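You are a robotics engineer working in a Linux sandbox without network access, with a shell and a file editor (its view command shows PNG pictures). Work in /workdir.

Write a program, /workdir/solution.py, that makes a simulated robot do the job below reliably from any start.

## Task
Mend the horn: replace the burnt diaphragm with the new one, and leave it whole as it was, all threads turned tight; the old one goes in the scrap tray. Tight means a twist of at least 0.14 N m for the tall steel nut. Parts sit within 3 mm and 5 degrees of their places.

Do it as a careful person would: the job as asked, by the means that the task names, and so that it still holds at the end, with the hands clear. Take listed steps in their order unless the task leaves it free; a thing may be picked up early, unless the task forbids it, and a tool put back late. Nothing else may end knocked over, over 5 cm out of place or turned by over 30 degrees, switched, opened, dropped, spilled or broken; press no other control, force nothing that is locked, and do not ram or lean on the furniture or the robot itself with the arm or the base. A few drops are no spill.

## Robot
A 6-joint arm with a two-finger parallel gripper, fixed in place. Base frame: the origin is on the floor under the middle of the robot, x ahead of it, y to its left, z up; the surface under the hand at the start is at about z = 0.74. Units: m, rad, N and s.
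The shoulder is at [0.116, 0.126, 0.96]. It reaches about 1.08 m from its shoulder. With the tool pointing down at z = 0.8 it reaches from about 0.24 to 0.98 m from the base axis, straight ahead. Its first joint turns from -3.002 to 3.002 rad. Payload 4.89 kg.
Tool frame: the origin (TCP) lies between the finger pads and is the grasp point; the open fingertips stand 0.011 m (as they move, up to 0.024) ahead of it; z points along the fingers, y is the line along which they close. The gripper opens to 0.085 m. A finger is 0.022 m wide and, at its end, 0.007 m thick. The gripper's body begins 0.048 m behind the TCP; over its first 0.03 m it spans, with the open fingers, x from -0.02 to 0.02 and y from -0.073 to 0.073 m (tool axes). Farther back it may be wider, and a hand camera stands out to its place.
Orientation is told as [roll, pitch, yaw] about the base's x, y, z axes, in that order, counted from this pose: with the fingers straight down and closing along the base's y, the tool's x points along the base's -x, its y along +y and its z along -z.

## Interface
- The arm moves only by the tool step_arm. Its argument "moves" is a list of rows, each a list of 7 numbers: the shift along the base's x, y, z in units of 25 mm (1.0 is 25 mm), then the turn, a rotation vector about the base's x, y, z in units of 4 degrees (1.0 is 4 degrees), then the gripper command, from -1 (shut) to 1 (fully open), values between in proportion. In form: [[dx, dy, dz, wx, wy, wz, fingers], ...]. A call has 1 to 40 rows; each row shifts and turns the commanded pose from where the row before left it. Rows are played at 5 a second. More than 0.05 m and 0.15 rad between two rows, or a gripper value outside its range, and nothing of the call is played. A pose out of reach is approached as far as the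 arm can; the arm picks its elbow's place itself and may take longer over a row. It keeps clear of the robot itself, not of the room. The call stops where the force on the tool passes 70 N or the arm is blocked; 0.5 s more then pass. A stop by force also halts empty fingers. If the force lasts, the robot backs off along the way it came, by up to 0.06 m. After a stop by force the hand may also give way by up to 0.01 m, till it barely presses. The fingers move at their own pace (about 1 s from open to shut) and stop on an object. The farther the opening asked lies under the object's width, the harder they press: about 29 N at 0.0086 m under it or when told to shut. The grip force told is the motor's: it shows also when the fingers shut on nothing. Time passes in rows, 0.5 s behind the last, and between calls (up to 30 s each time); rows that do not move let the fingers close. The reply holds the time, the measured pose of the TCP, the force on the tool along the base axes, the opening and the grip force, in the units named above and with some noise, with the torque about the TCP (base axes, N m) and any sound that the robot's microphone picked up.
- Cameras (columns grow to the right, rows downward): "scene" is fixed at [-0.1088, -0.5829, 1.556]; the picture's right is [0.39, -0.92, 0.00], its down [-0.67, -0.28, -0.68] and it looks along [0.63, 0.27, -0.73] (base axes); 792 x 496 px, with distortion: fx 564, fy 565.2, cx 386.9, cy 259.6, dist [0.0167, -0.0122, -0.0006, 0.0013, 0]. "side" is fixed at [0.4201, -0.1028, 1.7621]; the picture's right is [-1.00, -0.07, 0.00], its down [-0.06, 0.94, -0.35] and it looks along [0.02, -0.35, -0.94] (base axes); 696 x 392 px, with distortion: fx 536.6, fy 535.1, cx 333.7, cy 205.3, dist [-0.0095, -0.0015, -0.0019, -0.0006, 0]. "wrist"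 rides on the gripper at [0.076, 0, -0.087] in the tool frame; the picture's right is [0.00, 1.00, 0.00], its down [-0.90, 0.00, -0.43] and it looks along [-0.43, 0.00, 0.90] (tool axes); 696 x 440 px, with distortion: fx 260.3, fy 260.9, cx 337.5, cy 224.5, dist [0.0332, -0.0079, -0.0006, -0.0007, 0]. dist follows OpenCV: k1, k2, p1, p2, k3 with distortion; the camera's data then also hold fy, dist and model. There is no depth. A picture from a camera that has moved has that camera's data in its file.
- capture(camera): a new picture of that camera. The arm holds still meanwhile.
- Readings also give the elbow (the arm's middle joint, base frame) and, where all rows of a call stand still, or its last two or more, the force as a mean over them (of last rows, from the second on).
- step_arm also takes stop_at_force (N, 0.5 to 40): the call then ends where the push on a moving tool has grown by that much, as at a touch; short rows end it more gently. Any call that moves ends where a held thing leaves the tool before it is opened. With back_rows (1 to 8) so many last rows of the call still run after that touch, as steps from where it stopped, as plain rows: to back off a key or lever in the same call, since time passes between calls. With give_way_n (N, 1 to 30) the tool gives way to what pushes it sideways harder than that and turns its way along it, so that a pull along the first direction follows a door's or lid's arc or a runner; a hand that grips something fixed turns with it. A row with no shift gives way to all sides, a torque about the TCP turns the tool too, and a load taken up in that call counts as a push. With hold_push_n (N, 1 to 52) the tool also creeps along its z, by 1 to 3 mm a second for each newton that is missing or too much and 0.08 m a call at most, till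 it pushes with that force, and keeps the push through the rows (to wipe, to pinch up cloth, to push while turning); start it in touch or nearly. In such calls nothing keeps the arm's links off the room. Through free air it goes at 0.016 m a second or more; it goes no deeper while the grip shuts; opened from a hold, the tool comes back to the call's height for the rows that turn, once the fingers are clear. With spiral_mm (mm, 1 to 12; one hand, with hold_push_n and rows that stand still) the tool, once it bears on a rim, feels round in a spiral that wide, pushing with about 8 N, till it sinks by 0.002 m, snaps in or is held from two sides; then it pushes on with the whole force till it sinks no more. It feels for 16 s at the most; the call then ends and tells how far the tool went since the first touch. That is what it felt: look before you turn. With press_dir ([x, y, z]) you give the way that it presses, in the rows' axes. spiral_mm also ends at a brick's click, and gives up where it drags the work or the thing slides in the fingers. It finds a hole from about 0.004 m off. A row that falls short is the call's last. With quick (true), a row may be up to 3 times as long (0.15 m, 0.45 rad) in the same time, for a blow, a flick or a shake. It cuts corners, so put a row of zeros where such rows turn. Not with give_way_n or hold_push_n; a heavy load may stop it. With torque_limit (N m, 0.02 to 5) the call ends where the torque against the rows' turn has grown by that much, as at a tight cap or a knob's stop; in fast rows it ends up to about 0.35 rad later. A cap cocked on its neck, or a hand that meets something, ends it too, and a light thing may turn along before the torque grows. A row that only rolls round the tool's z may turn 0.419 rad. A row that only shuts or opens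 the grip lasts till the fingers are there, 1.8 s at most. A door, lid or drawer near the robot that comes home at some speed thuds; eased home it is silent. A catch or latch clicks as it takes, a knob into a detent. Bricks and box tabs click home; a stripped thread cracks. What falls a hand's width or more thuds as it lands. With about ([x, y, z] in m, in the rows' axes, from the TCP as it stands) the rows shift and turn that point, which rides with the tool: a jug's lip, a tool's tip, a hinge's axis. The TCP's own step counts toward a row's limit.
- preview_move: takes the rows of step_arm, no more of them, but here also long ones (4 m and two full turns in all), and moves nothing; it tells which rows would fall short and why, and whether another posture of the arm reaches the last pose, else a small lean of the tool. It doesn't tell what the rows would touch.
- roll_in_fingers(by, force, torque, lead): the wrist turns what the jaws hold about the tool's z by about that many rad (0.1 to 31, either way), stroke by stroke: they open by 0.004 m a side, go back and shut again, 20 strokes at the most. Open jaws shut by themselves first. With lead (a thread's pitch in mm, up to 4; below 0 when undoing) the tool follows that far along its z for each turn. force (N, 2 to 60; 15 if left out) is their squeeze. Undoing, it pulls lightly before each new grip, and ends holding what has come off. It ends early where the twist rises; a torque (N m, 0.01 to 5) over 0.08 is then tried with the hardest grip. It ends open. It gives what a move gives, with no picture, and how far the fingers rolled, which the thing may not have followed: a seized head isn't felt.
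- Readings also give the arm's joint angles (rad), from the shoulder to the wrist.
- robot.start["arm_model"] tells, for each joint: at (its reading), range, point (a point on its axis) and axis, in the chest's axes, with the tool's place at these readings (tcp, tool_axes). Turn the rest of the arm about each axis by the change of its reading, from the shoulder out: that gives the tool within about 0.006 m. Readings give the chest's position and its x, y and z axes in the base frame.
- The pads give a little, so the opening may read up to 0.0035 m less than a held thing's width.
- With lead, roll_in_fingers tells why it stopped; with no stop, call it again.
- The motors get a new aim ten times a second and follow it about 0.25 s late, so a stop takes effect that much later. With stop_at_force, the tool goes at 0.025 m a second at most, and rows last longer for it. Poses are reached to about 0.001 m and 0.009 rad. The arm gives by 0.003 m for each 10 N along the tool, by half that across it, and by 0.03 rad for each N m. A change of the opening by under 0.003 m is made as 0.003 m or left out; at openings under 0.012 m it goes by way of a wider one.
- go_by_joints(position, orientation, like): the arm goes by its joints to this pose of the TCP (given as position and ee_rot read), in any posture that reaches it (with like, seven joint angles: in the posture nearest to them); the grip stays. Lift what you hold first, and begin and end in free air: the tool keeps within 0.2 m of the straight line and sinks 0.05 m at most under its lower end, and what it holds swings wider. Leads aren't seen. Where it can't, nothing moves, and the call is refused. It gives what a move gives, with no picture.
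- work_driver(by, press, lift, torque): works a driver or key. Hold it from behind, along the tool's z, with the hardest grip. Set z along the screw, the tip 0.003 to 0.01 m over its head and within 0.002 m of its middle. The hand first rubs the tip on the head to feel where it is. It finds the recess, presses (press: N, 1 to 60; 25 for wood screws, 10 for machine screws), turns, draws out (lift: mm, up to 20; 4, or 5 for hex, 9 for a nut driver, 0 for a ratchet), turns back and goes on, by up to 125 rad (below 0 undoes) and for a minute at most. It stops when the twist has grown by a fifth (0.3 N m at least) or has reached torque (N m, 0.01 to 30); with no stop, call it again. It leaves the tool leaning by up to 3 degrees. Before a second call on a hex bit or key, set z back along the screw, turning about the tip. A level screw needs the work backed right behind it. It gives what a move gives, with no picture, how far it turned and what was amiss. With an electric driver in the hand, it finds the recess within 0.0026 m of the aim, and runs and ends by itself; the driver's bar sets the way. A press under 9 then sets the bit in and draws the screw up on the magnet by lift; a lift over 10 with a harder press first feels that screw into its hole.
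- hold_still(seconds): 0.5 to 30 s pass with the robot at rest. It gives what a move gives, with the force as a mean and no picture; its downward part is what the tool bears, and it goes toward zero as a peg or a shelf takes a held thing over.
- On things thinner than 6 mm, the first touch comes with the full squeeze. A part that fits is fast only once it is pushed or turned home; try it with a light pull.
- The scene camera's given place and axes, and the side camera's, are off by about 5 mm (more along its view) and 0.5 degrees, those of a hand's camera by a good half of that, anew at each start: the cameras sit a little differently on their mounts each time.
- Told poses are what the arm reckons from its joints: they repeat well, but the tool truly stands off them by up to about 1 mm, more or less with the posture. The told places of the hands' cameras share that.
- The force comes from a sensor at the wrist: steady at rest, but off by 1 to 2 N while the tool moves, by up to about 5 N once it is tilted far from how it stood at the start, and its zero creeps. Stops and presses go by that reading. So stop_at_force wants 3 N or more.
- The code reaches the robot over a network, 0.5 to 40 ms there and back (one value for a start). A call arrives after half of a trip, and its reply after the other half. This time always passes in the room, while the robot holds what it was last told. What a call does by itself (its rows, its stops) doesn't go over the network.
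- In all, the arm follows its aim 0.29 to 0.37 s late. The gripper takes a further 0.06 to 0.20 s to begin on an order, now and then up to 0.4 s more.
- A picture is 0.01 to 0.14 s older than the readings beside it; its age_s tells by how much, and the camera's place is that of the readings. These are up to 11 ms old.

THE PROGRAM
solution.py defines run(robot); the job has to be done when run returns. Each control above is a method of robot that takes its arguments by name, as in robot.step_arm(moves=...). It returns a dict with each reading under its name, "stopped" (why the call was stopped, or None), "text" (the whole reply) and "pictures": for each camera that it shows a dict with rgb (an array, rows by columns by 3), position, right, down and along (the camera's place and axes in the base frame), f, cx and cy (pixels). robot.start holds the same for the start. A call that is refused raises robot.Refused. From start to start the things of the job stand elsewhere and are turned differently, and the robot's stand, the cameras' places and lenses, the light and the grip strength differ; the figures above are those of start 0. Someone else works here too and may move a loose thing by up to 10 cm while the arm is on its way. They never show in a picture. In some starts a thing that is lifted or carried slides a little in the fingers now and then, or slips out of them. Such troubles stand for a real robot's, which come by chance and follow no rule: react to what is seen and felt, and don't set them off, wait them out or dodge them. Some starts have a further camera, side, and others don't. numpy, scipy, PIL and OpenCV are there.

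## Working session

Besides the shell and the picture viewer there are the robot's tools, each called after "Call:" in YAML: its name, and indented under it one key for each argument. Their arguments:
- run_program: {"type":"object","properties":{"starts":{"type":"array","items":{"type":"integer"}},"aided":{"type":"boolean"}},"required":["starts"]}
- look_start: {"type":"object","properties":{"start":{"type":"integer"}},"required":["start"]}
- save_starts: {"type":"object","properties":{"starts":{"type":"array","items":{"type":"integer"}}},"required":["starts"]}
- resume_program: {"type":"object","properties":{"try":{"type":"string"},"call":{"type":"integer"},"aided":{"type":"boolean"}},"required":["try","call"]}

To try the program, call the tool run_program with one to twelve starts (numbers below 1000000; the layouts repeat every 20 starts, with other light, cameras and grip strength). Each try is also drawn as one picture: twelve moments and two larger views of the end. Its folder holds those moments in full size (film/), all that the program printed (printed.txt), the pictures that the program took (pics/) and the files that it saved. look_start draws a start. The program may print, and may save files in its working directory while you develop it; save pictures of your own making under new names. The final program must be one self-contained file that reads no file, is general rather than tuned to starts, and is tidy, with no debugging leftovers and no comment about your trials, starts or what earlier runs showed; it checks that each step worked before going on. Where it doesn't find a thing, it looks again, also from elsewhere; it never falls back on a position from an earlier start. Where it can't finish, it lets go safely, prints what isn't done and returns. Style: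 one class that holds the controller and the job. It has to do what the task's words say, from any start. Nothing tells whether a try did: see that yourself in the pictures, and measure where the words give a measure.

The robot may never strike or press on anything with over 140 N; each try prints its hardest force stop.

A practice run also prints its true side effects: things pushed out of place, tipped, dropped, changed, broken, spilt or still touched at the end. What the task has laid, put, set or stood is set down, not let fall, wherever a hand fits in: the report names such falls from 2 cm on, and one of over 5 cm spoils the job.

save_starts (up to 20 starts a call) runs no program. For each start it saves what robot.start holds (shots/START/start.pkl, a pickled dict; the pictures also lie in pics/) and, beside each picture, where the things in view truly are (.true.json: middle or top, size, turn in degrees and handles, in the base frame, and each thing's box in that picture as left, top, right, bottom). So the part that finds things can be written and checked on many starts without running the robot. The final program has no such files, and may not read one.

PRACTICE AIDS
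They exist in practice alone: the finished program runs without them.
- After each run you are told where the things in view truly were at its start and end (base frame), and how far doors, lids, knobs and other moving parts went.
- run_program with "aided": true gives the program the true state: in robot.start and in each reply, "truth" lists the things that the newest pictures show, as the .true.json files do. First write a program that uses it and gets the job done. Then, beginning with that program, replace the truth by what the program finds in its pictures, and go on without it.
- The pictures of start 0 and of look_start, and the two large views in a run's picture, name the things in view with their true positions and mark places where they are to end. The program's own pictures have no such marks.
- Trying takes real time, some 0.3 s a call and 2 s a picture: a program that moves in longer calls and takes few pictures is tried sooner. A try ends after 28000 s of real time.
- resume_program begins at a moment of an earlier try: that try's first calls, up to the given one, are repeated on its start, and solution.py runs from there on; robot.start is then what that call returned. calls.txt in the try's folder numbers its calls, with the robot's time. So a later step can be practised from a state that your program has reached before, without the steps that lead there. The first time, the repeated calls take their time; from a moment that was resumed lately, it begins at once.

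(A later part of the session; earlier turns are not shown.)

```bash
cd /workdir && sed -n 560,1000p solution.py
```

```text
        for part in self.parts:
            if part.fitted:
                part.pose = pose @ part.seat

    def horn_shape(self):
        """The horn as one rigid thing with its nuts and cover, so far as they are on it."""
        if not self.cover.fitted:
            return HORN
        edges, solids = [HORN.edges[HORN.edges[:, 2] < 0]], list(HORN.solids)
        for part in (self.cover, *self.nuts):
            if part.fitted:
                edges.append(part.kind.edges + np.r_[part.seat[:3, 3], np.zeros(4)])
                x, y, z = part.seat[:3, 3]
                solids += [(x, y, radius, z + foot, z + top) for _, _, radius, foot, top in part.kind.solids]
        return Record(edges=np.vstack(edges), solids=solids, paint=COVER.paint)

    def fit_horn(self, views, guess, spread=LEVEL, **options):
        loose = [(part.kind, part.pose) for part in self.parts if not part.fitted and not part.lost]
        inner = [(part.kind, guess @ part.seat) for part in (self.ring, self.burnt, self.spare)
                 if part.fitted and not self.cover.fitted]
        return self.fit(views, self.horn_shape(), guess, spread, loose + inner, **options)

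    def blue_spots(self, views):
        """Places that look like the blue cover, the likeliest first."""
        spots = []
        for view in views:
            for patch in self.blobs(view, 'blue', np.array([0.5, 0, self.bench + PLATE + 0.015]), 0.9, 0.003):
                size = abs(np.log(patch.area / 0.0075 + 1e-6))
                if size < 1.2 and patch.sides[0] > 0.4 * patch.sides[1] and 0.3 < norm(patch.centre[:2]) < 1:
                    spots.append((size, patch.centre))
        votes = [size - sum(norm(spot - other) < 0.05 for _, other in spots) for size, spot in spots]
        return [spots[k][1] for k in np.argsort(votes)]

    def lookouts(self):
        """Pictures of the room: those of the start, then new ones from all around."""
        yield [self.view(picture, name) for name, picture in self.robot.start['pictures'].items()]
        for bearing in (0, 0.6, 1.2, -0.6, -1.2):
            self.travel(self.over((0.52 * np.cos(bearing), 0.52 * np.sin(bearing)), self.bench + 0.42))
            yield [self.look(), self.look('scene')]

    def closed_horn_at(self, spot):
        self.travel(self.over(spot, self.bench + HIGH))
        view = self.look()
        for near in sorted(self.blue_spots([view]), key=lambda near: norm(near - spot))[:1]:
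            level = frame(*near[:2], self.bench + PLATE)
            guess = self.best_of(view, self.horn_shape(), [
                frame(x, y) @ level @ frame(yaw=yaw) for x in np.linspace(-0.009, 0.009, 7)
                for y in np.linspace(-0.009, 0.009, 7) for yaw in np.arange(0, 2 * np.pi, 0.06)]).pose
            found = self.sight_horn(view, guess)
            if self.good(found):
                return found.pose
        return None

    def sight_horn(self, view, guess):
        """The fit of the closed horn in this view alone, a good way around the guess."""
        shifts = self.grid(0, 0.018, 0.0015) + np.linspace(-0.012, 0.012, 5)[:, None, None, None] * (0, 0, 1)
        poses = np.tile(guess, (shifts.size // 3, 1, 1))
        poses[:, :3, 3] += shifts.reshape(-1, 3)
        guess = self.best_of(view, self.horn_shape(), poses, 120).pose
        return self.fit_horn([view], guess, FREE * (1, 1, 1, 0, 0, 1), reaches=(6, 4, 2.5, 1.5))

    def calibrate(self, views, horn):
        """Corrects the hand camera's mount till all the views show the horn in one place, at the given height."""
        alone = [self.sight_horn(view, horn) for view in views]
        effects = np.vstack([np.c_[-view.told[:3, :3], np.eye(3)[:, :2]] for view in views])
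        offsets = np.concatenate([(found.pose - horn)[:3, 3] for found in alone])
        shifts = np.linalg.lstsq(effects, offsets, rcond=None)[0]
        self.mount = frame(*shifts[:3])
        found = self.fit_horn(views, frame(*shifts[3:]) @ horn, reaches=(4, 3, 2, 1.5, 1.5), calibrate=True)
        if not self.good(found) or found.shape < 0.88 * np.median([one.shape for one in alone]):
            raise RuntimeError('the views of the horn disagree')
        return found.pose

    def balance(self, view, points):
        """Evens out the hand camera's colour cast, going by points of which most are bare wood."""
        logs = self.sample(view.logs, self.project(view, points[self.in_sight(view, points)]))
        self.gains = self.gains * np.exp(WOOD - np.median(logs - logs[:, 1:2], 0))

    def survey(self):
        """Finds the horn, and corrects the hand camera by views from all around it."""
        self.mount = np.eye(4)
        self.fingers(0.085)
        for views in self.lookouts():
            poses = (self.closed_horn_at(spot) for spot in self.blue_spots(views)[:4])
            horn = next((pose for pose in poses if pose is not None), None)
            if horn is not None:
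                break
        else:
            raise RuntimeError('the horn is nowhere to be seen')
        self.move(self.over(horn[:3, 3], self.bench + HIGH))
        self.balance(self.look(), apply(horn, circle(0.14, -PLATE)[:, :3]))
        high = self.views_around()
        horn[:3, 3] = np.mean([self.sight_horn(view, horn).pose[:3, 3] for view in high], 0)

        self.fingers(0.012)
        self.move(frame(*horn[:2, 3], horn[2, 3] + 0.085, heading(self.aim)))
        if not self.lower(0.04):
            raise RuntimeError("the fingertips did not meet the cover's knob")
        plate = self.hand[2, 3] - 0.024 - 0.038
        self.rise(0.012)
        if abs(plate - horn[2, 3]) > 0.016:
            raise RuntimeError("the fingertips met something else than the cover's knob")
        horn[2, 3] = plate
        self.fingers(0.085)
        self.set_horn(self.calibrate(high + self.views_around(), horn))
        self.bench = plate - PLATE
        self.draw_floor_plan(high)

    def views_around(self):
        views = []
        for roll in (0, 2.1, -2.1)[::1 if abs(self.joints[-1]) < 1 else -1]:
            self.spin(self.joints[-1] - roll + 1e-3)
            self.play([self.aim] * 2)
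            views.append(self.look())
        return views

    def views_over(self, point, height):
        """Views from all around the point, from that height or as much higher as the hand needs to turn."""
        pose = self.over(point, height)
        while any(self.overlap(pose @ frame(yaw=yaw), self.held, self.opening) for yaw in np.linspace(-2.1, 2.1, 15)):
            pose = frame(z=0.01) @ pose
        self.travel(pose)
        return self.views_around()

    def check_horn(self):
        """Measures the horn anew from where the hand is; looks for it if it has been moved."""
        found = self.fit_horn([self.look()], self.horn)
        if self.good(found) and apart(found.pose, self.horn) < 0.003:
            self.set_horn(found.pose)
            return
        self.refind_horn()
        raise RuntimeError('the horn was not where it had been')

    def refind_horn(self):
        for point in self.places_around(self.horn[:3, 3], 0.12):
            views = self.views_over(point, self.bench + HIGH)
            for spot in self.colour_spots(views, 'dark', 0.1, point, 0.2)[:2]:
                poses = [frame(spot[0] + x, spot[1] + y, self.horn[2, 3], yaw) for x in np.linspace(-0.02, 0.02, 11)
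                         for y in np.linspace(-0.02, 0.02, 11) for yaw in np.arange(-np.pi, np.pi, 0.06)]
                guesses = [self.best_of(view, self.horn_shape(), poses, 120) for view in views]
                found = self.fit_horn(views, max(guesses, key=lambda guess: guess.score).pose, reaches=(6, 4, 2.5, 1.5))
                if self.good(found):
                    self.set_horn(found.pose)
                    return
        raise RuntimeError('the horn is nowhere to be seen')

    # ---------------------------------------------------------------- the bench

    def bare(self, view, points):
        """Which points show bare wood."""
        pixels = self.project(view, points)
        red, blue = self.sample(view.red, pixels), self.sample(view.blue, pixels)
        return (abs(red - WOOD[0]) < 0.07) & (abs(blue - WOOD[2] + 0.04) < 0.13)

    def draw_floor_plan(self, views):
        """Maps the bare bench around the horn, and how high the other things on it may be.

        Small things are taken to be low. What is large and behind the horn is taken to lean back, as the leaflet does.
        """
        cells = self.grid(np.array([0, 0, -PLATE]), CELL * (CELLS // 2), CELL)
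        points = apply(self.horn, cells.reshape(-1, 3))
        free = np.any([self.in_sight(view, points) & self.bare(view, points[:, None])[:, 0] for view in views], 0)
        taken = cv2.medianBlur(np.uint8(~free).reshape(CELLS, CELLS), 3) * (abs(cells[..., :2]).max(-1) > 0.095)
        large = binary_dilation(cv2.morphologyEx(taken, cv2.MORPH_OPEN, np.ones((31, 31))), iterations=10, mask=taken)
        behind = np.maximum.accumulate(binary_dilation(large & (cells[..., 0] > 0.12), np.ones((1, 21))))
        heights = np.maximum(np.minimum(2.8 * CELL * behind.cumsum(0), 0.28), 0.025 * taken)
        self.floor_plan = Record(origin=self.horn, points=points, free=free, large=large.ravel(),
                                 tops=self.bench + heights.ravel())

    def cell(self, points):
        """The points' places in the floor plan's lists."""
        steps = apply(inv(self.floor_plan.origin), points)[..., :2] / CELL + CELLS / 2
        return np.clip(steps, 0, CELLS - 1).astype(int) @ (CELLS, 1)

    def free_spot(self, part):
        """The place on the bare bench nearest the horn that leaves the hand room around the part."""
        def room_in(cells):
            mask = cv2.medianBlur(np.uint8(cells).reshape(CELLS, CELLS), 3)
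            return cv2.distanceTransform(np.pad(mask, 1), cv2.DIST_L2, 5)[1:-1, 1:-1].ravel() * CELL
        points = self.floor_plan.points
        room, headroom = room_in(self.floor_plan.free), room_in(self.floor_plan.tops < self.bench + 0.05)
        from_horn = norm(points[:, :2] - self.horn[:2, 3], axis=1)
        reach = norm(points[:, :2] - self.axis, axis=1)
        fits = (room > part.kind.radius + 0.025) & (from_horn > 0.17) & (reach > 0.32) & (reach < 0.8)
        for other in self.parts:
            if other is not part and not other.fitted and not other.lost:
                gap = 0.035 if other.kind is part.kind is NUT else 0.05
                fits &= norm(points[:, :2] - other.pose[:2, 3], axis=1) > other.kind.radius + part.kind.radius + gap
        if not fits.any():
            raise RuntimeError(f'there is no room on the bench for {part.name}')
        cost = (from_horn + 0.3 * abs(reach - 0.4) - 3 * np.minimum(room, 0.075 + part.kind.radius / 2)
                - 2 * np.minimum(headroom, 0.18))
        return points[fits][np.argmin(cost[fits])]

    def tray_spots(self, view):
        """Places that look like the middle of the red tray, the likeliest first."""
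        patches = self.blobs(view, 'red', np.array([0.5, 0, self.bench + 0.014]), 0.9, 0.003)
        misfits = [abs(patch.sides - TRAY).max() + 0.1 * (patch.area < 0.75 * patch.sides.prod()) for patch in patches]
        return [np.r_[patches[k].centre[:2], self.bench + TRAY_FLOOR]
                for k in np.argsort(misfits) if misfits[k] < 0.025]

    def tray_near(self, spot, height):
        """The middle of the tray's floor, once it is seen from right over it, or None."""
        for _ in range(3):
            self.travel(self.over(spot, self.bench + height, 0.045))
            spots = [other for other in self.tray_spots(self.look()) if norm(other - spot) < 0.15]
            if not spots:
                return None
            shift, spot = norm(spots[0] - spot), spots[0]
            if shift < 0.025:
                return spot
        return None

    def find_tray(self):
        """Looks for the tray where it was last seen, then all around."""
        def spots():
            if self.tray is not None:
                yield from ((self.tray, CRUISE), (self.tray, HIGH))
            for views in self.lookouts():
                yield from ((spot, HIGH) for view in views for spot in self.tray_spots(view))
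        trays = (self.tray_near(spot, height) for spot, height in spots())
        self.tray = next((tray for tray in trays if tray is not None), None)
        if self.tray is None:
            raise RuntimeError('the scrap tray is nowhere to be seen')

    def places_around(self, middle, reach):
        """Places to look from: by the middle, to either side of it and nearer the robot. No two rounds are the same."""
        self.rounds += 1
        middle = apply(frame(*middle, 2.4 * self.rounds), np.array([0.045, 0, 0]))
        out = middle[:2] / norm(middle[:2])
        aside = np.array([-out[1], out[0]])
        places = [middle[:2] + reach * way for way in (0 * out, -aside - out / 3, aside - out / 3, -0.8 * out)]
        return [place * np.clip(norm(place), 0.36, 0.8) / norm(place) for place in places]

    # ---------------------------------------------------------------- finding parts

    def colour_spots(self, views, colour, core, middle, reach, others=()):
        """Places on the bench or the horn that are a patch of the colour in every view that shows them."""
        patches = []
        for view in views:
            size = core * view.focus[0] / (view.told[2, 3] - self.bench)
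            image = view.colours[colour].astype(np.float32)
            patches.append(cv2.GaussianBlur(image, (0, 0), 0.5 * size) - cv2.GaussianBlur(image, (0, 0), 1.5 * size))
        points, scores = [], []
        for level in np.arange(0.008, 0.15, 0.008):
            grid = self.grid(np.r_[middle[:2], self.bench + level], reach, 0.003)
            values = np.stack([self.sample(patch, self.project(view, grid)) for view, patch in zip(views, patches)], -1)
            keep = ((values > 0.02).sum(-1) > 1) & ~self.floor_plan.large[self.cell(grid)]
            keep &= (level < 0.05) | (norm(grid[..., :2] - self.horn[:2, 3], axis=-1) < 0.09)
            points.append(grid[keep])
            scores.append(values[keep])
        points, scores = np.vstack(points), np.vstack(scores)
        seen = np.stack([self.in_sight(view, points, others) for view in views], -1)
        scores = np.where(seen, scores, 1).min(1) * (seen.sum(1) > 1) * (1 + seen.all(1) / 2)
        spots = []
        while len(spots) < 6 and scores.max(initial=0) > 0.02:
            spots.append(points[scores.argmax()])
            scores[norm((points - spots[-1]) * (1, 1, 0.3), axis=1) < 1.5 * core] = 0
        return spots

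    def measure(self, views, part, guess, spread=LEVEL, **options):
        """The fit of the part near the guess."""
        on_horn = guess[2, 3] > self.horn[2, 3] - 0.01
        others = [(kind, pose) for kind, pose in self.others(part)
                  if apart(pose, guess) > kind.solids[0][2] or pose[2, 3] > guess[2, 3] + 0.004]
        others = [thing for thing in others if not (on_horn and thing[0] is HORN)]
        if part.kind is NUT and (part.lost or tilt(guess) > 0.5):
            views = [self.tinted(view) for view in views]
        if not part.kind.turns and abs(guess[2, 2]) > 0.99:
            spread = spread * (1, 1, 1, 1, 1, 0)
        found = self.fit(views, part.kind, guess, spread, others, **options)
        return self.turned(views, part.kind, found, spread, np.pi / max(part.kind.turns, 1), others=others)

    def turned(self, views, kind, found, spread, most, **options):
        """The fit, or a better one with the thing turned about its axis by so much at the most."""
        if not kind.turns or found.shape < 0.35:
            return found
        poses = [found.pose @ frame(yaw=yaw) for yaw in np.arange(-most, most, 0.02)]
        guess = max((self.best_of(view, kind, poses) for view in views), key=lambda one: one.score).pose
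        again = self.fit(views, kind, guess, spread, reaches=(2.5, 1.5, 1.5), **options)
        return max(found, again, key=lambda one: one.shape)

    def best_place(self, views, kind, pose, reach):
        """The shift of the pose, by about the reach at most, that agrees best with all the views.

        To a camera, a rise looks like a level shift away from it; so one level is enough to rate them all.
        """
        eyes = [self.camera(view)[:3, 3] - self.middle(kind, pose) for view in views]
        step = max(1.3 * eyes[0][2] / views[0].focus[0], kind.core / 16)
        shifts = self.grid(0, reach, step)
        poses = np.tile(pose, (shifts.size // 3, 1, 1))
        poses[:, :3, 3] += shifts.reshape(-1, 3)
        shifts = shifts + np.linspace(-2, 2, 21)[:, None, None, None] * (0, 0, reach)
        scores = 0
        for view, eye in zip(views, eyes):
            level = (shifts[..., :2] - shifts[..., 2:] * eye[:2] / eye[2] - shifts[0, 0, 0, :2]) / step
            scores += self.sample(self.rate(view, kind, poses, 48).reshape(shifts.shape[1:3]), level[..., ::-1])
        return Record(pose=frame(*shifts.reshape(-1, 3)[scores.argmax()]) @ pose, score=scores.max())

    def measure_anyhow(self, views, part, spot, reach):
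        """Fits of the part with its middle near the spot, whichever way it is turned."""
        kind, guesses = part.kind, []
        pictures = [self.tinted(view) for view in views] if kind is NUT else views
        for pitch in np.linspace(0, np.pi, 9)[:5 if kind is RING else 9]:
            count = round(16 * np.sin(pitch)) + 1
            for yaw in np.arange(count) * 2 * np.pi / count:
                pose = frame(*spot, yaw, (0, pitch)) @ frame(z=-kind.middle)
                guesses.append(self.best_place(pictures, kind, pose, reach))
        guesses[1:] = sorted(guesses[1:], key=lambda guess: -guess.score)
        return [self.measure(views, part, guess.pose, LOOSE) for guess in guesses[:5]]

    def merit(self, part, found):
        """How likely a fit is true, by what is seen of the part and by whether it can lie like that."""
        middle = self.middle(part.kind, found.pose)
        lowest = apply(found.pose, part.kind.edges[:, :3])[:, 2].min() - self.bench
        on_horn = abs(apply(inv(self.horn), middle)[:2]).max() < 0.09
        highest = 0.15 if on_horn else 0.005 if self.floor_plan.free[self.cell(middle)] else 0.03
        return (0.3 + (found.shape - 0.3) * min(found.seen / 0.5, 1) - 0.5 * (found.colour < 0.35)
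                + 0.05 * (tilt(found.pose) < 0.2) - 10 * max(-lowest, lowest - highest, 0))

    @staticmethod
    def middle(kind, pose):
        return apply(pose, np.array([0, 0, kind.middle]))

    def known(self, part, pose):
        """Whether the pose is that of another part of the same kind."""
        return any(kind is part.kind and norm(self.middle(kind, pose) - self.middle(kind, other)) < 0.014
                   for kind, other in self.others(part))

    def sightings(self, part, views, point):
        """The part's likely poses by views from high over the point: about its seat, and at patches of its colour.

        What lies where the bench was bare comes first.
        """
        def fits():
            yield self.measure(views, part, self.best_place(views, kind, self.horn @ part.seat, 0.04).pose, LOOSE)
            alike = [thing for thing in self.others() if thing[0] is kind]
            for spot in self.colour_spots(views, part.colour, kind.core, point, 0.3, alike):
                yield max(self.measure_anyhow(views, part, spot, 0.003 + kind.core / 2), key=partial(self.merit, part))
        kind, likely = part.kind, []
        for found in fits():
            merit = self.merit(part, found)
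            if merit > (0.43 if kind is NUT else 0.52) and not self.known(part, found.pose):
                likely.append((merit + 0.2 * self.floor_plan.free[self.cell(found.pose[:3, 3])], found.pose))
                if merit > 0.7:
                    break
        return [pose for _, pose in sorted(likely, key=lambda one: -one[0])]

    def close_sighting(self, part, views, pose):
        """The best fit of the part about that pose in views from close by."""
        fits = self.measure_anyhow(views, part, self.middle(part.kind, pose), 0.006)
        fits.append(self.measure(views, part, pose, LOOSE, reaches=(8, 5, 2.5, 1.5, 1.5)))
        return max(fits, key=partial(self.merit, part))

    def at_rest(self, kind, pose):
        """The pose, set right if it is nearly one in which the kind rests on a level top."""
        middle = self.middle(kind, pose)
        for pitch, height in kind.rests:
            if abs(tilt(pose) - pitch) < 0.002 / kind.radius:
                if abs(middle[2] - self.bench - height) < 0.0025:
                    middle[2] = self.bench + height
                turn = (pitch - tilt(pose)) * frame(yaw=np.arctan2(pose[1, 2], pose[0, 2]))[:3, 1]
                pose = nudged(pose, np.r_[0, 0, 0, turn], np.eye(3))
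                return frame(*middle - self.middle(kind, pose)) @ pose
        return pose

    def search(self, part):
        """Looks for a part that is not where it was thought to be: from high up, then from close by."""
        part.lost = True
        self.fingers(0.085)
        for point in self.places_around((self.horn if part.pose is None else part.pose)[:3, 3], 0.22):
            for pose in self.sightings(part, self.views_over(point, self.bench + HIGH), point)[:3]:
                middle = self.middle(part.kind, pose)
                found = self.close_sighting(part, self.views_over(middle, middle[2] + 0.06), pose)
                if self.merit(part, found) > 0.5 and not self.known(part, found.pose):
                    part.pose, part.lost = self.at_rest(part.kind, found.pose), False
                    return
        raise RuntimeError(f'{part.name} is nowhere to be seen')

    # ---------------------------------------------------------------- handling parts

    def hull(self, hand, opening):
        """Balls (x, y, z, radius) around the fingers, the gripper, its camera, the wrist and the forearm's end."""
        gap, tip = opening / 2, -fingertip(opening)
        balls = [(-0.076, 0, 0.087, 0.042), (0, 0, 0.1, 0.05), (0, 0, 0.16, 0.055), (*WRIST, 0.08)]
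        for side in (-1, 1):
            balls += [(x, side * (gap + y), tip, 0.001) for x in (-0.011, 0.011) for y in (0, 0.007)]
            balls += [(0, side * (gap + y), tip + z, radius) for y, z, radius in
                      ((0.003, 0.008, 0.006), (0.004, 0.019, 0.013), (0.01, 0.04, 0.02), (0.015, 0.075, 0.03))]
        balls = np.array(balls)
        balls[:, :3] = apply(hand, balls[:, :3])
        left = frame(yaw=self.easy_yaw(hand))[:3, 1]
        inward = np.cross(hand[:3, 2], left)
        knuckle = apply(hand, WRIST) + 0.1 * inward / (norm(inward) + 1e-9)
        return np.vstack([balls] + [(*knuckle - aside * left, 0.08) for aside in (0, 0.065, 0.13, 0.19)])

    def overlap(self, hand, part, opening):
        """How deep the arm's hull reaches into the bench and the things other than the part. Large balls count more."""
        balls = self.hull(hand, opening)
        points, radii = balls[:, :3], balls[:, 3]
        local = apply(inv(self.horn), points)
        rims = points[:, None] + radii[:, None, None] * np.vstack([(0, 0, -1), circle(0.7, -0.7)[::10, :3]])
        gaps = [local[:, 2] + PLATE - np.interp(abs(local[:, :2]).max(1), *FLARE),
                (rims[..., 2] - self.floor_plan.tops[self.cell(rims)]).min(1) + radii]
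        for kind, pose in self.others(part):
            x, y, z = apply(inv(pose), points).T
            for cx, cy, radius, foot, top in kind.solids:
                out, up = np.hypot(x - cx, y - cy) - radius, np.maximum((foot - z) - (kind is HORN), z - top)
                gaps.append(np.hypot(np.maximum(out, 0), np.maximum(up, 0)) + np.minimum(np.maximum(out, up), 0))
        return np.maximum(radii - np.min(gaps, 0), 0) @ (1 + 100 * radii)

    def strain(self, hand, part):
        """What speaks against the hand at that pose: its wrist's reach, things in its way, and failures there."""
        roll = abs(self.roll(hand))
        wrists = norm(apply(hand, WRIST + [(0, 0, 0), (0, 0, 0.03)])[:, :2] - self.axis, axis=1)
        return (0.3 * roll + 30 * (roll > ROLL) + 1000 * (max(0.295 - wrists.min(), 0) + max(wrists.max() - 0.87, 0))
                + 400 * self.overlap(hand, part, part.kind.opening)
                + 150 * self.overlap(hand @ frame(z=0.03), part, max(part.kind.opening, 0.06))
                + sum(4 * (apart(hand, other) < 0.03) * max(1 - angle_between(hand, other) / 0.6, 0)
                      for other in self.foiled))

    @staticmethod
    def resting(kind, in_hand):
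        """The most upright way to set down a part that is held so: its pose over the origin with the hand's yaw 0.

        The hand can pitch farther with its camera up than with it down.
        """
        slant = np.arctan2(in_hand[0, 2], in_hand[2, 2])
        pitch, height = min(kind.rests, key=lambda rest: abs(rest[0]) + 9 * (not -0.7 < wrap(rest[0] - slant) < 1.1))
        return frame(z=height, lean=(0, pitch)) @ frame(z=-kind.middle, yaw=heading(frame(lean=(0, -slant)) @ in_hand))

    def square_grasps(self, part, pose):
        """The hand's poses along the part's axis."""
        if part.kind is DIAPHRAGM:
            yaws = [0, np.pi]
            pose = pose @ frame(z=0.008, lean=(np.pi, 0)) if tilt(pose) > np.pi / 2 else pose
        elif part.kind is RING and pose[2, 3] > self.horn[2, 3] - 0.01:
            yaws = heading(self.horn) - heading(pose) + np.array([0, np.pi])
        else:
            yaws = np.arange(0, 2 * np.pi, np.pi / (1.5 if part.kind is COVER else 12))
        return [pose @ frame(z=part.kind.grasp, yaw=yaw) for yaw in yaws if tilt(pose) < 1.1]
```

```bash
cd /workdir && sed -n 1000,1389p solution.py
```

```text
        return [pose @ frame(z=part.kind.grasp, yaw=yaw) for yaw in yaws if tilt(pose) < 1.1]

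    @staticmethod
    def slanted_grasps(pose):
        """The hand's poses with its fingertips on a nut's head, at any slant to its axis, or across its shank."""
        hands = []
        for along, lean, count in ((0.024, 0, 1), (0.024, 0.3, 8), (0.024, 0.6, 16), (0.024, 0.95, 16), (0.005, 0, 1)):
            for bearing in np.arctan2(pose[1, 2], pose[0, 2]) + np.arange(count) * 2 * np.pi / count:
                back = frame(yaw=bearing, lean=(0, lean))[:3, 2]
                across = np.cross(pose[:3, 2], back)
                for side in (-1, 1) * int(norm(across) > 0.25):
                    hand, y = frame(*apply(pose, np.array([0, 0, along]))), side * across / norm(across)
                    hand[:3, :3] = np.c_[np.cross(y, back), y, back]
                    hands.append(hand @ frame(x=0.003 * np.sign(hand[2, 0].round(2)), z=0.02))
        return hands

    def best_grasp(self, part, pose):
        """The hand's pose for the part at that pose, and its cost. One from which it can be stood up is preferred."""
        def cost(hand):
            in_hand = inv(hand) @ pose
            seated = self.horn @ inv(in_hand)
            return (self.strain(hand, part) + 1.5 * tilt(self.resting(part.kind, in_hand)) + 2 * (tilt(in_hand) > 0.1)
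                    + tilt(hand) / 2 + (part is self.spare) * abs(self.roll(seated)))
        hands = self.square_grasps(part, pose)
        if part.kind is NUT and not part.fitted:
            hands += self.slanted_grasps(pose)
        if not hands:
            raise RuntimeError(f'{part.name} lies so that the fingers cannot take it')
        return min((Record(hand=hand, cost=cost(hand)) for hand in hands), key=lambda grasp: grasp.cost)

    def approach(self, part):
        """Brings the open fingers around the part, going by a last close look."""
        for _ in range(4):
            if part.lost:
                self.search(part)
            best = self.best_grasp(part, part.pose)
            if not part.fitted and best.cost * sum(apart(hand, part.pose) < 0.06 for hand in self.foiled) > 20:
                self.drag_clear(part)
                continue
            grasp = inv(part.pose) @ best.hand
            self.foiled.append(best.hand)
            self.opening = max(part.kind.opening, 0.06)
            self.travel(best.hand @ frame(z=0.03))
            if norm((self.hand - best.hand @ frame(z=0.03))[:3, 3]) > 0.005:
                continue
            self.fingers(self.opening)
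            found = self.measure([self.look()], part, part.pose, reaches=(8, 5, 2.5, 1.5, 1.5))
            if self.good(found):
                self.foiled.pop()
                before, part.pose = part.pose, found.pose
                if apart(before, part.pose) < 0.004 and angle_between(before, part.pose) < 0.2:
                    break
            elif part.fitted:
                self.refind_horn()
            else:
                part.lost = True
        else:
            part.lost = not part.fitted
            raise RuntimeError(f'{part.name} could not be reached and made out from close by')
        goal = part.pose @ grasp
        self.opening = part.kind.opening
        self.move(goal @ frame(z=0.028))
        if self.feel(goal, 4, 0.004) and norm((self.hand - goal)[:3, 3]) > 0.002:
            self.back_off(part, f'the fingers met something on their way to {part.name}')

    def drag_clear(self, part):
        """Sets the shut fingers on a part that they cannot get round, and draws it toward open ground."""
        self.foiled = []
        top = apply(part.pose, part.kind.edges[:, :3])[:, 2].max()
        hands = [self.over(self.middle(part.kind, part.pose), top + fingertip(0)) @ frame(yaw=yaw)
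                 for yaw in np.linspace(-1.5, 1.5, 13)]
        hand = min(hands, key=lambda hand: self.overlap(hand, part, 0) + 0.001 * abs(self.roll(hand)))
        way = min(circle(0.04, 0)[::5, :3], key=lambda way: sum(
            self.overlap(frame(*way * share + (0, 0, -0.01)) @ hand @ frame(yaw=yaw), part, part.kind.opening)
            for share in (0.5, 1, 1.5) for yaw in (-0.8, 0, 0.8, 1.6)))
        self.fingers(0)
        self.travel(frame(z=0.02) @ hand)
        part.lost = True
        if self.lower(0.03):
            self.play(self.path(frame(*way) @ self.aim, 0.003), hold_push_n=4)
        self.rise(0.03)

    def back_off(self, part, reason):
        self.foiled.append(self.aim)
        self.held = None
        self.fingers(part.kind.opening)
        self.move(self.aim @ frame(z=0.03), 0.01)
        raise RuntimeError(reason)

    def close_on(self, part):
        self.fingers(part.kind.squeeze)
        if not self.gripping(part):
            part.lost = not part.fitted
            self.back_off(part, f'the fingers did not close on {part.name}')

    def take_up(self, part):
        """Lifts the part that the fingers have closed on, unless it turns out to be fast."""
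        self.in_hand = inv(self.hand) @ part.pose
        self.in_hand[1, 3] = 0
        self.held, self.askew, part.fitted, aim = part, True, False, self.aim
        if self.feel(aim @ frame(z=0.008), 10, 0.001):
            part.fitted = norm((aim @ self.in_hand - self.horn @ part.seat)[:3, 3]) < 0.008
            part.lost = not part.fitted
            self.move(aim)
            self.back_off(part, f'{part.name} does not come away')
        self.move(aim @ frame(z=0.02), 0.005)
        self.inspect()

    def pick(self, part):
        if self.held is not part:
            self.approach(part)
            self.close_on(part)
            self.take_up(part)

    def pick_square(self, part):
        """Picks the part up as it needs to be held for fitting. Where that fails, it is stood up and taken anew."""
        for _ in range(5):
            self.pick(part)
            if not self.askew:
                return
            self.park()
        raise RuntimeError(f'{part.name} cannot be stood up')

    def inspect(self):
        """Measures how the held part lies in the fingers.

        One camera hardly tells depth, so the part keeps its height in the hand unless it is seen to have slid.
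        A part that is held aslant shows too little of itself for that.
        """
        part, view = self.held, self.look()
        kind = part.kind
        if kind is RING:
            squash = np.r_[1, min(self.width / 0.056, 1), 1]
            kind = Record(edges=kind.edges * np.r_[squash, squash, 1], solids=[(0, 0, 0.028 * squash[1], 0, 0.01)],
                          paint={name: points[:, :3] * squash for name, points in kind.paint.items()}, turns=0)
            self.in_hand = self.in_hand @ frame(yaw=-heading(self.in_hand))
        before, axes = self.hand @ self.in_hand, self.hand[:3, :3]

        def fit(guess, spread):
            found = self.fit([view], kind, guess, spread * (1, 1, 1, 1, 1, kind.turns > 0), axes=axes)
            return self.turned([view], kind, found, spread, 0.3, axes=axes)
        found = fit(before, STEADY)
        if tilt(self.in_hand) < 0.3:
            likeliest = self.best_of(view, kind, [
                nudged(before, np.array([x, 0, z, 0, pitch, 0]), axes) for x in np.linspace(-0.006, 0.006, 9)
                for z in np.linspace(-0.01, 0.01, 15) for pitch in np.linspace(-0.24, 0.24, 9)], 80).pose
            slid = max(fit(before, SLID), fit(likeliest, SLID), key=lambda one: one.shape)
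            sunk = (before - slid.pose)[:3, 3] @ axes[:, 2]
            if slid.shape > found.shape + 0.06 or apart(found.pose, before) > 0.0015 or sunk > 0.002:
                found = slid
        if self.good(found):
            part.pose = found.pose
            self.in_hand = inv(self.hand) @ found.pose
        off_axis = max(norm(apply(self.in_hand, np.array([0, 0, z]))[:2]) for z in (0, 0.03))
        self.askew = not self.good(found) or tilt(self.in_hand) > 0.3 or (part.kind is NUT and off_axis > 0.0025)

    def hand_for(self, pose):
        """The hand's pose that brings the held part to that pose."""
        return pose @ inv(self.in_hand)

    def let_go(self):
        part, self.held = self.held, None
        self.fingers(part.kind.opening)
        self.rise(0.03)

    def set_down(self, point):
        """Sets the held part down on the level top at the point, as upright as may be, and sees that it stays."""
        part = self.held
        rest = self.resting(part.kind, self.in_hand)

        def cost(pose):
            next_grasp = self.best_grasp(part, pose).cost if tilt(pose) > 0.1 else 0
            return self.strain(self.hand_for(pose), part) + next_grasp
        pose = min((frame(*point, self.easy_yaw(frame(*point)) + k * np.pi / 6) @ rest for k in range(12)), key=cost)
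        self.travel(frame(z=0.018) @ self.hand_for(pose))
        self.inspect()
        self.move(frame(z=0.012) @ self.hand_for(pose), 0.003)
        if not self.lower(0.022):
            self.foiled.append(self.hand_for(pose))
            raise RuntimeError(f'{part.name} met nothing to stand on')
        pose[:2, 3] = part.pose[:2, 3]
        self.let_go()
        self.fingers(max(part.kind.opening, 0.06))
        found = self.measure([self.look()], part, pose)
        part.pose, part.lost = (found.pose, False) if self.good(found) else (pose, True)
        if part.lost:
            raise RuntimeError(f'{part.name} does not stand where it was set down')

    def park(self):
        """Sets the held part down on a spot of the bench that is seen to be bare."""
        part = self.held
        for _ in range(6):
            spot = self.free_spot(part)
            self.travel(self.over(spot, self.bench + CRUISE, 0.04))
            view, points = self.look(), self.floor_plan.points
            near = np.flatnonzero(norm(points - spot, axis=1) < 0.12)
            near = near[self.in_sight(view, points[near], self.others())]
            self.floor_plan.free[near] = self.bare(view, points[near][:, None])[:, 0]
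            under = norm(points - spot, axis=1) < part.kind.radius + 0.02
            if self.floor_plan.free[under].mean() > 0.97:
                return self.set_down(spot)
        raise RuntimeError(f'there is no room on the bench for {part.name}')

    def bring_to_seat(self, part):
        """Carries the held part over its seat, measuring the horn and the part on the way."""
        yaw = heading(self.in_hand)
        if part.kind.turns:
            yaw = 2 * np.pi / part.kind.turns * round(yaw * part.kind.turns / 2 / np.pi)
        seat = part.seat @ frame(yaw=yaw)
        self.travel(self.over(self.horn[:3, 3], self.bench + CRUISE, 0.04, heading(self.hand_for(self.horn @ seat))))
        self.check_horn()
        self.travel(frame(z=part.kind.catch + 0.02) @ self.hand_for(self.horn @ seat))
        self.inspect()
        if self.askew:
            raise RuntimeError(f'{part.name} has slid in the fingers')
        return self.horn @ seat

    def feel_in(self, part, seat):
        """Lowers the held part onto its pins or studs, trying around, till it is home."""
        around = [(0, 0)] + [(radius * np.cos(a), radius * np.sin(a)) for radius, count in ((0.0008, 6), (0.0016, 10))
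                             for a in np.arange(count) * 2 * np.pi / count]
        for x, y in around:
            self.settle(self.hand_for(frame(x, y, part.kind.catch + 0.003) @ seat), part.kind.grasp)
            self.lower(part.kind.catch + 0.007)
            if part is self.cover and COVER.play < part.pose[2, 3] - seat[2, 3] < part.kind.catch - 0.002:
                self.play([self.aim] * 3, hold_push_n=12, spiral_mm=2)
            if part.pose[2, 3] - seat[2, 3] < part.kind.play:
                return
            self.rise(seat[2, 3] + part.kind.catch + 0.005 - part.pose[2, 3])
            self.inspect()
        self.askew = True
        raise RuntimeError(f'{part.name} does not go into its place')

    # ---------------------------------------------------------------- threads

    def on_thread(self):
        """Tells by a light pull whether the gripped nut is on its thread. If not, it stays lifted."""
        aim, height = self.aim, self.hand[2, 3]
        self.rise(0.003, 0.0015)
        if self.hand[2, 3] - height > 0.002:
            return False
        self.move(aim)
        return True

    def regrip(self, roll):
        """Lets go of a nut on its thread, turns the last joint to that angle and grips again."""
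        self.fingers(NUT.opening)
        self.spin(self.joints[-1] - roll + 1e-3)
        self.fingers(0)

    def unscrew(self, nut):
        self.approach(nut)
        self.close_on(nut)
        for stroke in range(12):
            self.regrip(ROLL)
            stopped, _ = self.spin(2 * ROLL, climb=PITCH * ROLL / np.pi)
            if stopped:
                raise RuntimeError(stopped)
            height = self.hand[2, 3]
            if stroke > 1 and not self.on_thread():
                nut.pose = self.hand @ frame(z=(self.horn @ nut.seat)[2, 3] + THREAD - height)
                return self.take_up(nut)
        raise RuntimeError(f'{nut.name} does not come off')

    def start_thread(self, nut):
        """Sets the held nut on its stud and gives it a first turn."""
        start = frame(z=THREAD) @ self.bring_to_seat(nut)
        start = start @ frame(yaw=self.roll(self.hand_for(start)) + ROLL)
        self.feel_in(nut, start)
        self.move(frame(z=-0.0007) @ self.aim)
        self.spin(self.joints[-1] - ROLL, 0.3, -PITCH * ROLL / np.pi)
        if not self.on_thread():
            self.rise(0.015)
            self.askew = True
            raise RuntimeError(f'{nut.name} has not caught its thread')
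        self.held, nut.fitted = None, True
        nut.pose = self.horn @ nut.seat
        self.fingers(NUT.opening)
        self.move(frame(*nut.pose[:2, 3], nut.pose[2, 3] + THREAD + NUT.grasp, heading(self.aim)))

    def draw_tight(self, nut):
        """Turns the nut between the open fingers down its thread till it is tight."""
        lowest = (self.horn @ nut.seat)[2, 3] + NUT.grasp
        for _ in range(12):
            self.regrip(-ROLL)
            drop = np.clip(self.aim[2, 3] - lowest, 0, PITCH * ROLL / np.pi)
            stopped, _ = self.spin(self.joints[-1] - ROLL, 0.3, -drop, torque_limit=0.08)
            if stopped and self.takes_twist():
                return
        raise RuntimeError(f'{nut.name} does not draw tight')

    def takes_twist(self):
        """Turns the nut on in small steps. Tells whether it bore the full twist.

        A weak grip rides over the nut's corners before that; then it must have borne nearly as much twice.
        """
        self.fingers(NUT.opening)
        self.spin(self.joints[-1] + 1.0)
        unloaded = [self.twist for _ in range(3) if not self.play([self.aim])]
        self.fingers(0)
        twists = []
        while len(twists) < 20 and max(twists, default=0) < TIGHT:
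            self.spin(-0.06, 0.03)
            twists.append(self.twist - np.mean(unloaded))
        self.fingers(NUT.opening)
        return max(twists) >= TIGHT or sorted(twists)[-2] >= 0.8 * TIGHT

    # ---------------------------------------------------------------- the job

    def take_off(self, part):
        if part.fitted and part.kind is NUT:
            self.unscrew(part)
        else:
            self.pick(part)
        self.park()

    def scrap(self):
        if self.burnt.lost:
            self.search(self.burnt)
            self.find_tray()
            offset = self.middle(DIAPHRAGM, self.burnt.pose) - self.tray
            if norm(offset[:2]) < 0.045 and offset[2] < 0.016:
                return
        self.pick(self.burnt)
        self.find_tray()
        self.set_down(self.tray)

    def put_on(self, part):
        self.pick_square(part)
        seat = self.bring_to_seat(part)
        self.feel_in(part, seat)
        self.let_go()
        self.fingers(0.085)
        found = self.measure([self.look()], part, seat)
        if not self.good(found) or apart(found.pose, seat) > 0.002:
            part.lost = True
            raise RuntimeError(f'{part.name} is not seen in its place')
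        part.pose, part.fitted = self.horn @ part.seat, True

    def screw_on(self, nut):
        if nut.fitted:
            self.approach(nut)
        else:
            self.pick_square(nut)
            self.start_thread(nut)
        self.draw_tight(nut)
        self.rise(0.03)

    def check_tight(self, nut):
        self.approach(nut)
        if not self.takes_twist():
            self.draw_tight(nut)
        self.rise(0.03)

    def attempt(self, step):
        """Runs a step till it works. Returns None, or what stood in its way last."""
        self.foiled = []
        for _ in range(15):
            try:
                step()
                return None
            except (RuntimeError, self.robot.Refused) as trouble:
                reason = str(trouble)
                print('Trying again:', reason)
        return reason

    def run(self):
        steps = [('finding the horn', self.survey), ('finding the new diaphragm', partial(self.search, self.spare)),
                 ('finding the scrap tray', self.find_tray)]
        steps += [(f'taking off {part.name}', partial(self.take_off, part))
                  for part in (*self.nuts, self.cover, self.ring)]
        steps += [('scrapping the burnt diaphragm', self.scrap)]
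        steps += [(f'putting on {part.name}', partial(self.put_on, part))
                  for part in (self.spare, self.ring, self.cover)]
        steps += [(f'screwing on {nut.name}', partial(self.screw_on, nut)) for nut in self.nuts]
        steps += [(f'checking {nut.name}', partial(self.check_tight, nut)) for nut in self.nuts]
        for number, (_, step) in enumerate(steps):
            reason = self.attempt(step)
            if reason:
                print(f'Stopped: {reason}. Not done:', ', '.join(name for name, _ in steps[number:]))
                if self.held:
                    self.attempt(self.park)
                break
        else:
            print('The horn is mended.')
        self.attempt(lambda: self.rise(max(self.bench + HIGH - self.aim[2, 3], 0), 0.025))


def run(robot):
    HornMender(robot).run()
```

View /workdir/runs/037_start95/film.png

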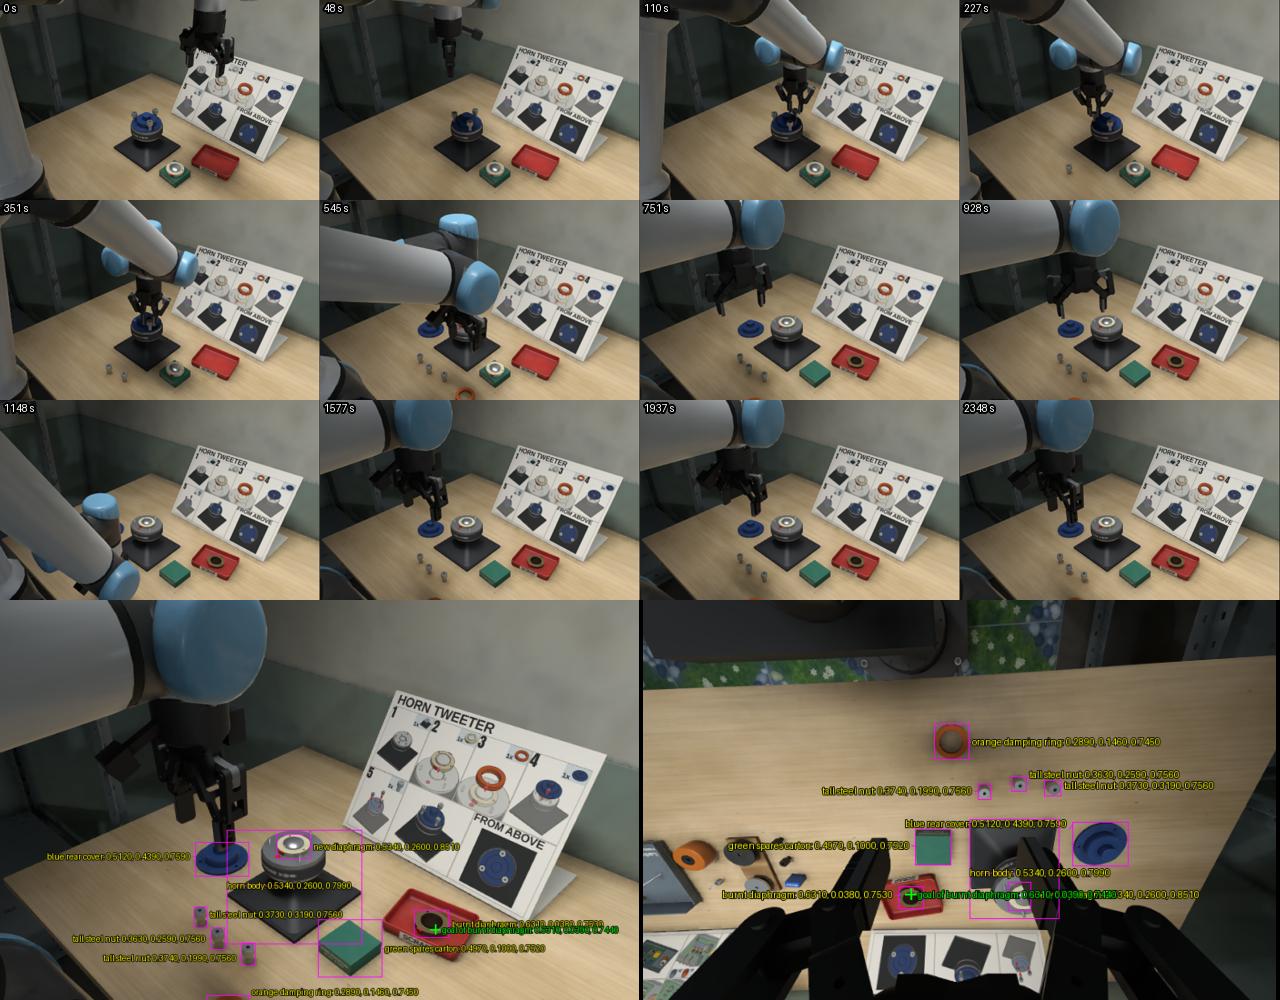

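```bash
cd /workdir && sed -n 1,3p runs/037_start95/calls.txt | cut -c1-300; awk 'NR>=395 && NR<=520' runs/037_start95/calls.txt | cut -c1-170
```

```text
1 0.8 s step_arm
2 3.2 s step_arm
3 3.2 s capture
395 694.7 s capture
396 697.5 s step_arm
397 698.6 s step_arm
398 698.6 s capture
399 704.7 s step_arm
400 711.3 s step_arm
401 712.1 s step_arm
402 713.1 s step_arm
403 713.1 s capture
404 715.0 s step_arm
405 716.0 s step_arm
406 716.0 s capture
407 718.8 s step_arm
408 719.8 s step_arm
409 719.8 s capture
410 722.6 s step_arm
411 726.8 s step_arm
412 733.8 s step_arm
413 734.6 s step_arm
414 734.7 s capture
415 735.9 s step_arm
416 738.1 s step_arm
417 739.5 s step_arm
418 740.6 s step_arm
419 742.0 s step_arm
420 745.4 s step_arm
421 746.8 s step_arm
422 747.6 s step_arm
423 748.6 s step_arm
424 748.6 s capture
425 750.6 s step_arm
426 751.6 s step_arm
427 751.6 s capture
428 754.4 s step_arm
429 755.4 s step_arm
430 755.4 s capture
431 761.8 s step_arm
432 768.4 s step_arm
433 769.2 s step_arm
434 770.2 s step_arm
435 770.2 s capture
436 772.1 s step_arm
437 773.1 s step_arm
438 773.1 s capture
439 775.9 s step_arm
440 776.9 s step_arm
441 776.9 s capture
442 779.7 s step_arm
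443 783.9 s step_arm
444 791.0 s step_arm
445 791.8 s step_arm
446 791.8 s capture
447 793.0 s step_arm
448 794.7 s step_arm
449 795.9 s step_arm
450 797.1 s step_arm
451 798.7 s step_arm
452 799.9 s step_arm
453 803.1 s step_arm
454 804.5 s step_arm
455 805.7 s step_arm
456 806.5 s step_arm
457 807.5 s step_arm
458 807.5 s capture
459 809.4 s step_arm
460 810.4 s step_arm
461 810.4 s capture
462 813.3 s step_arm
463 814.3 s step_arm
464 814.3 s capture
465 820.3 s step_arm
466 827.0 s step_arm
467 827.8 s step_arm
468 828.8 s step_arm
469 828.8 s capture
470 830.6 s step_arm
471 831.6 s step_arm
472 831.6 s capture
473 834.4 s step_arm
474 835.4 s step_arm
475 835.5 s capture
476 837.9 s step_arm
477 840.1 s step_arm
478 844.1 s step_arm
479 851.2 s step_arm
480 856.0 s step_arm
481 857.8 s step_arm
482 859.9 s step_arm
483 863.1 s step_arm
484 864.5 s step_arm
485 865.7 s step_arm
486 866.5 s step_arm
487 867.5 s step_arm
488 867.5 s capture
489 869.3 s step_arm
490 870.3 s step_arm
491 870.3 s capture
492 873.2 s step_arm
493 874.2 s step_arm
494 874.2 s capture
495 880.8 s step_arm
496 887.4 s step_arm
497 888.2 s step_arm
498 889.2 s step_arm
499 889.2 s capture
500 891.0 s step_arm
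501 892.0 s step_arm
502 892.0 s capture
503 894.9 s step_arm
504 895.9 s step_arm
505 895.9 s capture
506 898.6 s step_arm
507 902.7 s step_arm
508 909.7 s step_arm
509 910.5 s step_arm
510 910.5 s capture
511 911.8 s step_arm
512 913.6 s step_arm
513 914.8 s step_arm
514 916.2 s step_arm
515 917.8 s step_arm
516 919.0 s step_arm
517 922.2 s step_arm
518 923.6 s step_arm
519 924.8 s step_arm
520 925.6 s step_arm
```

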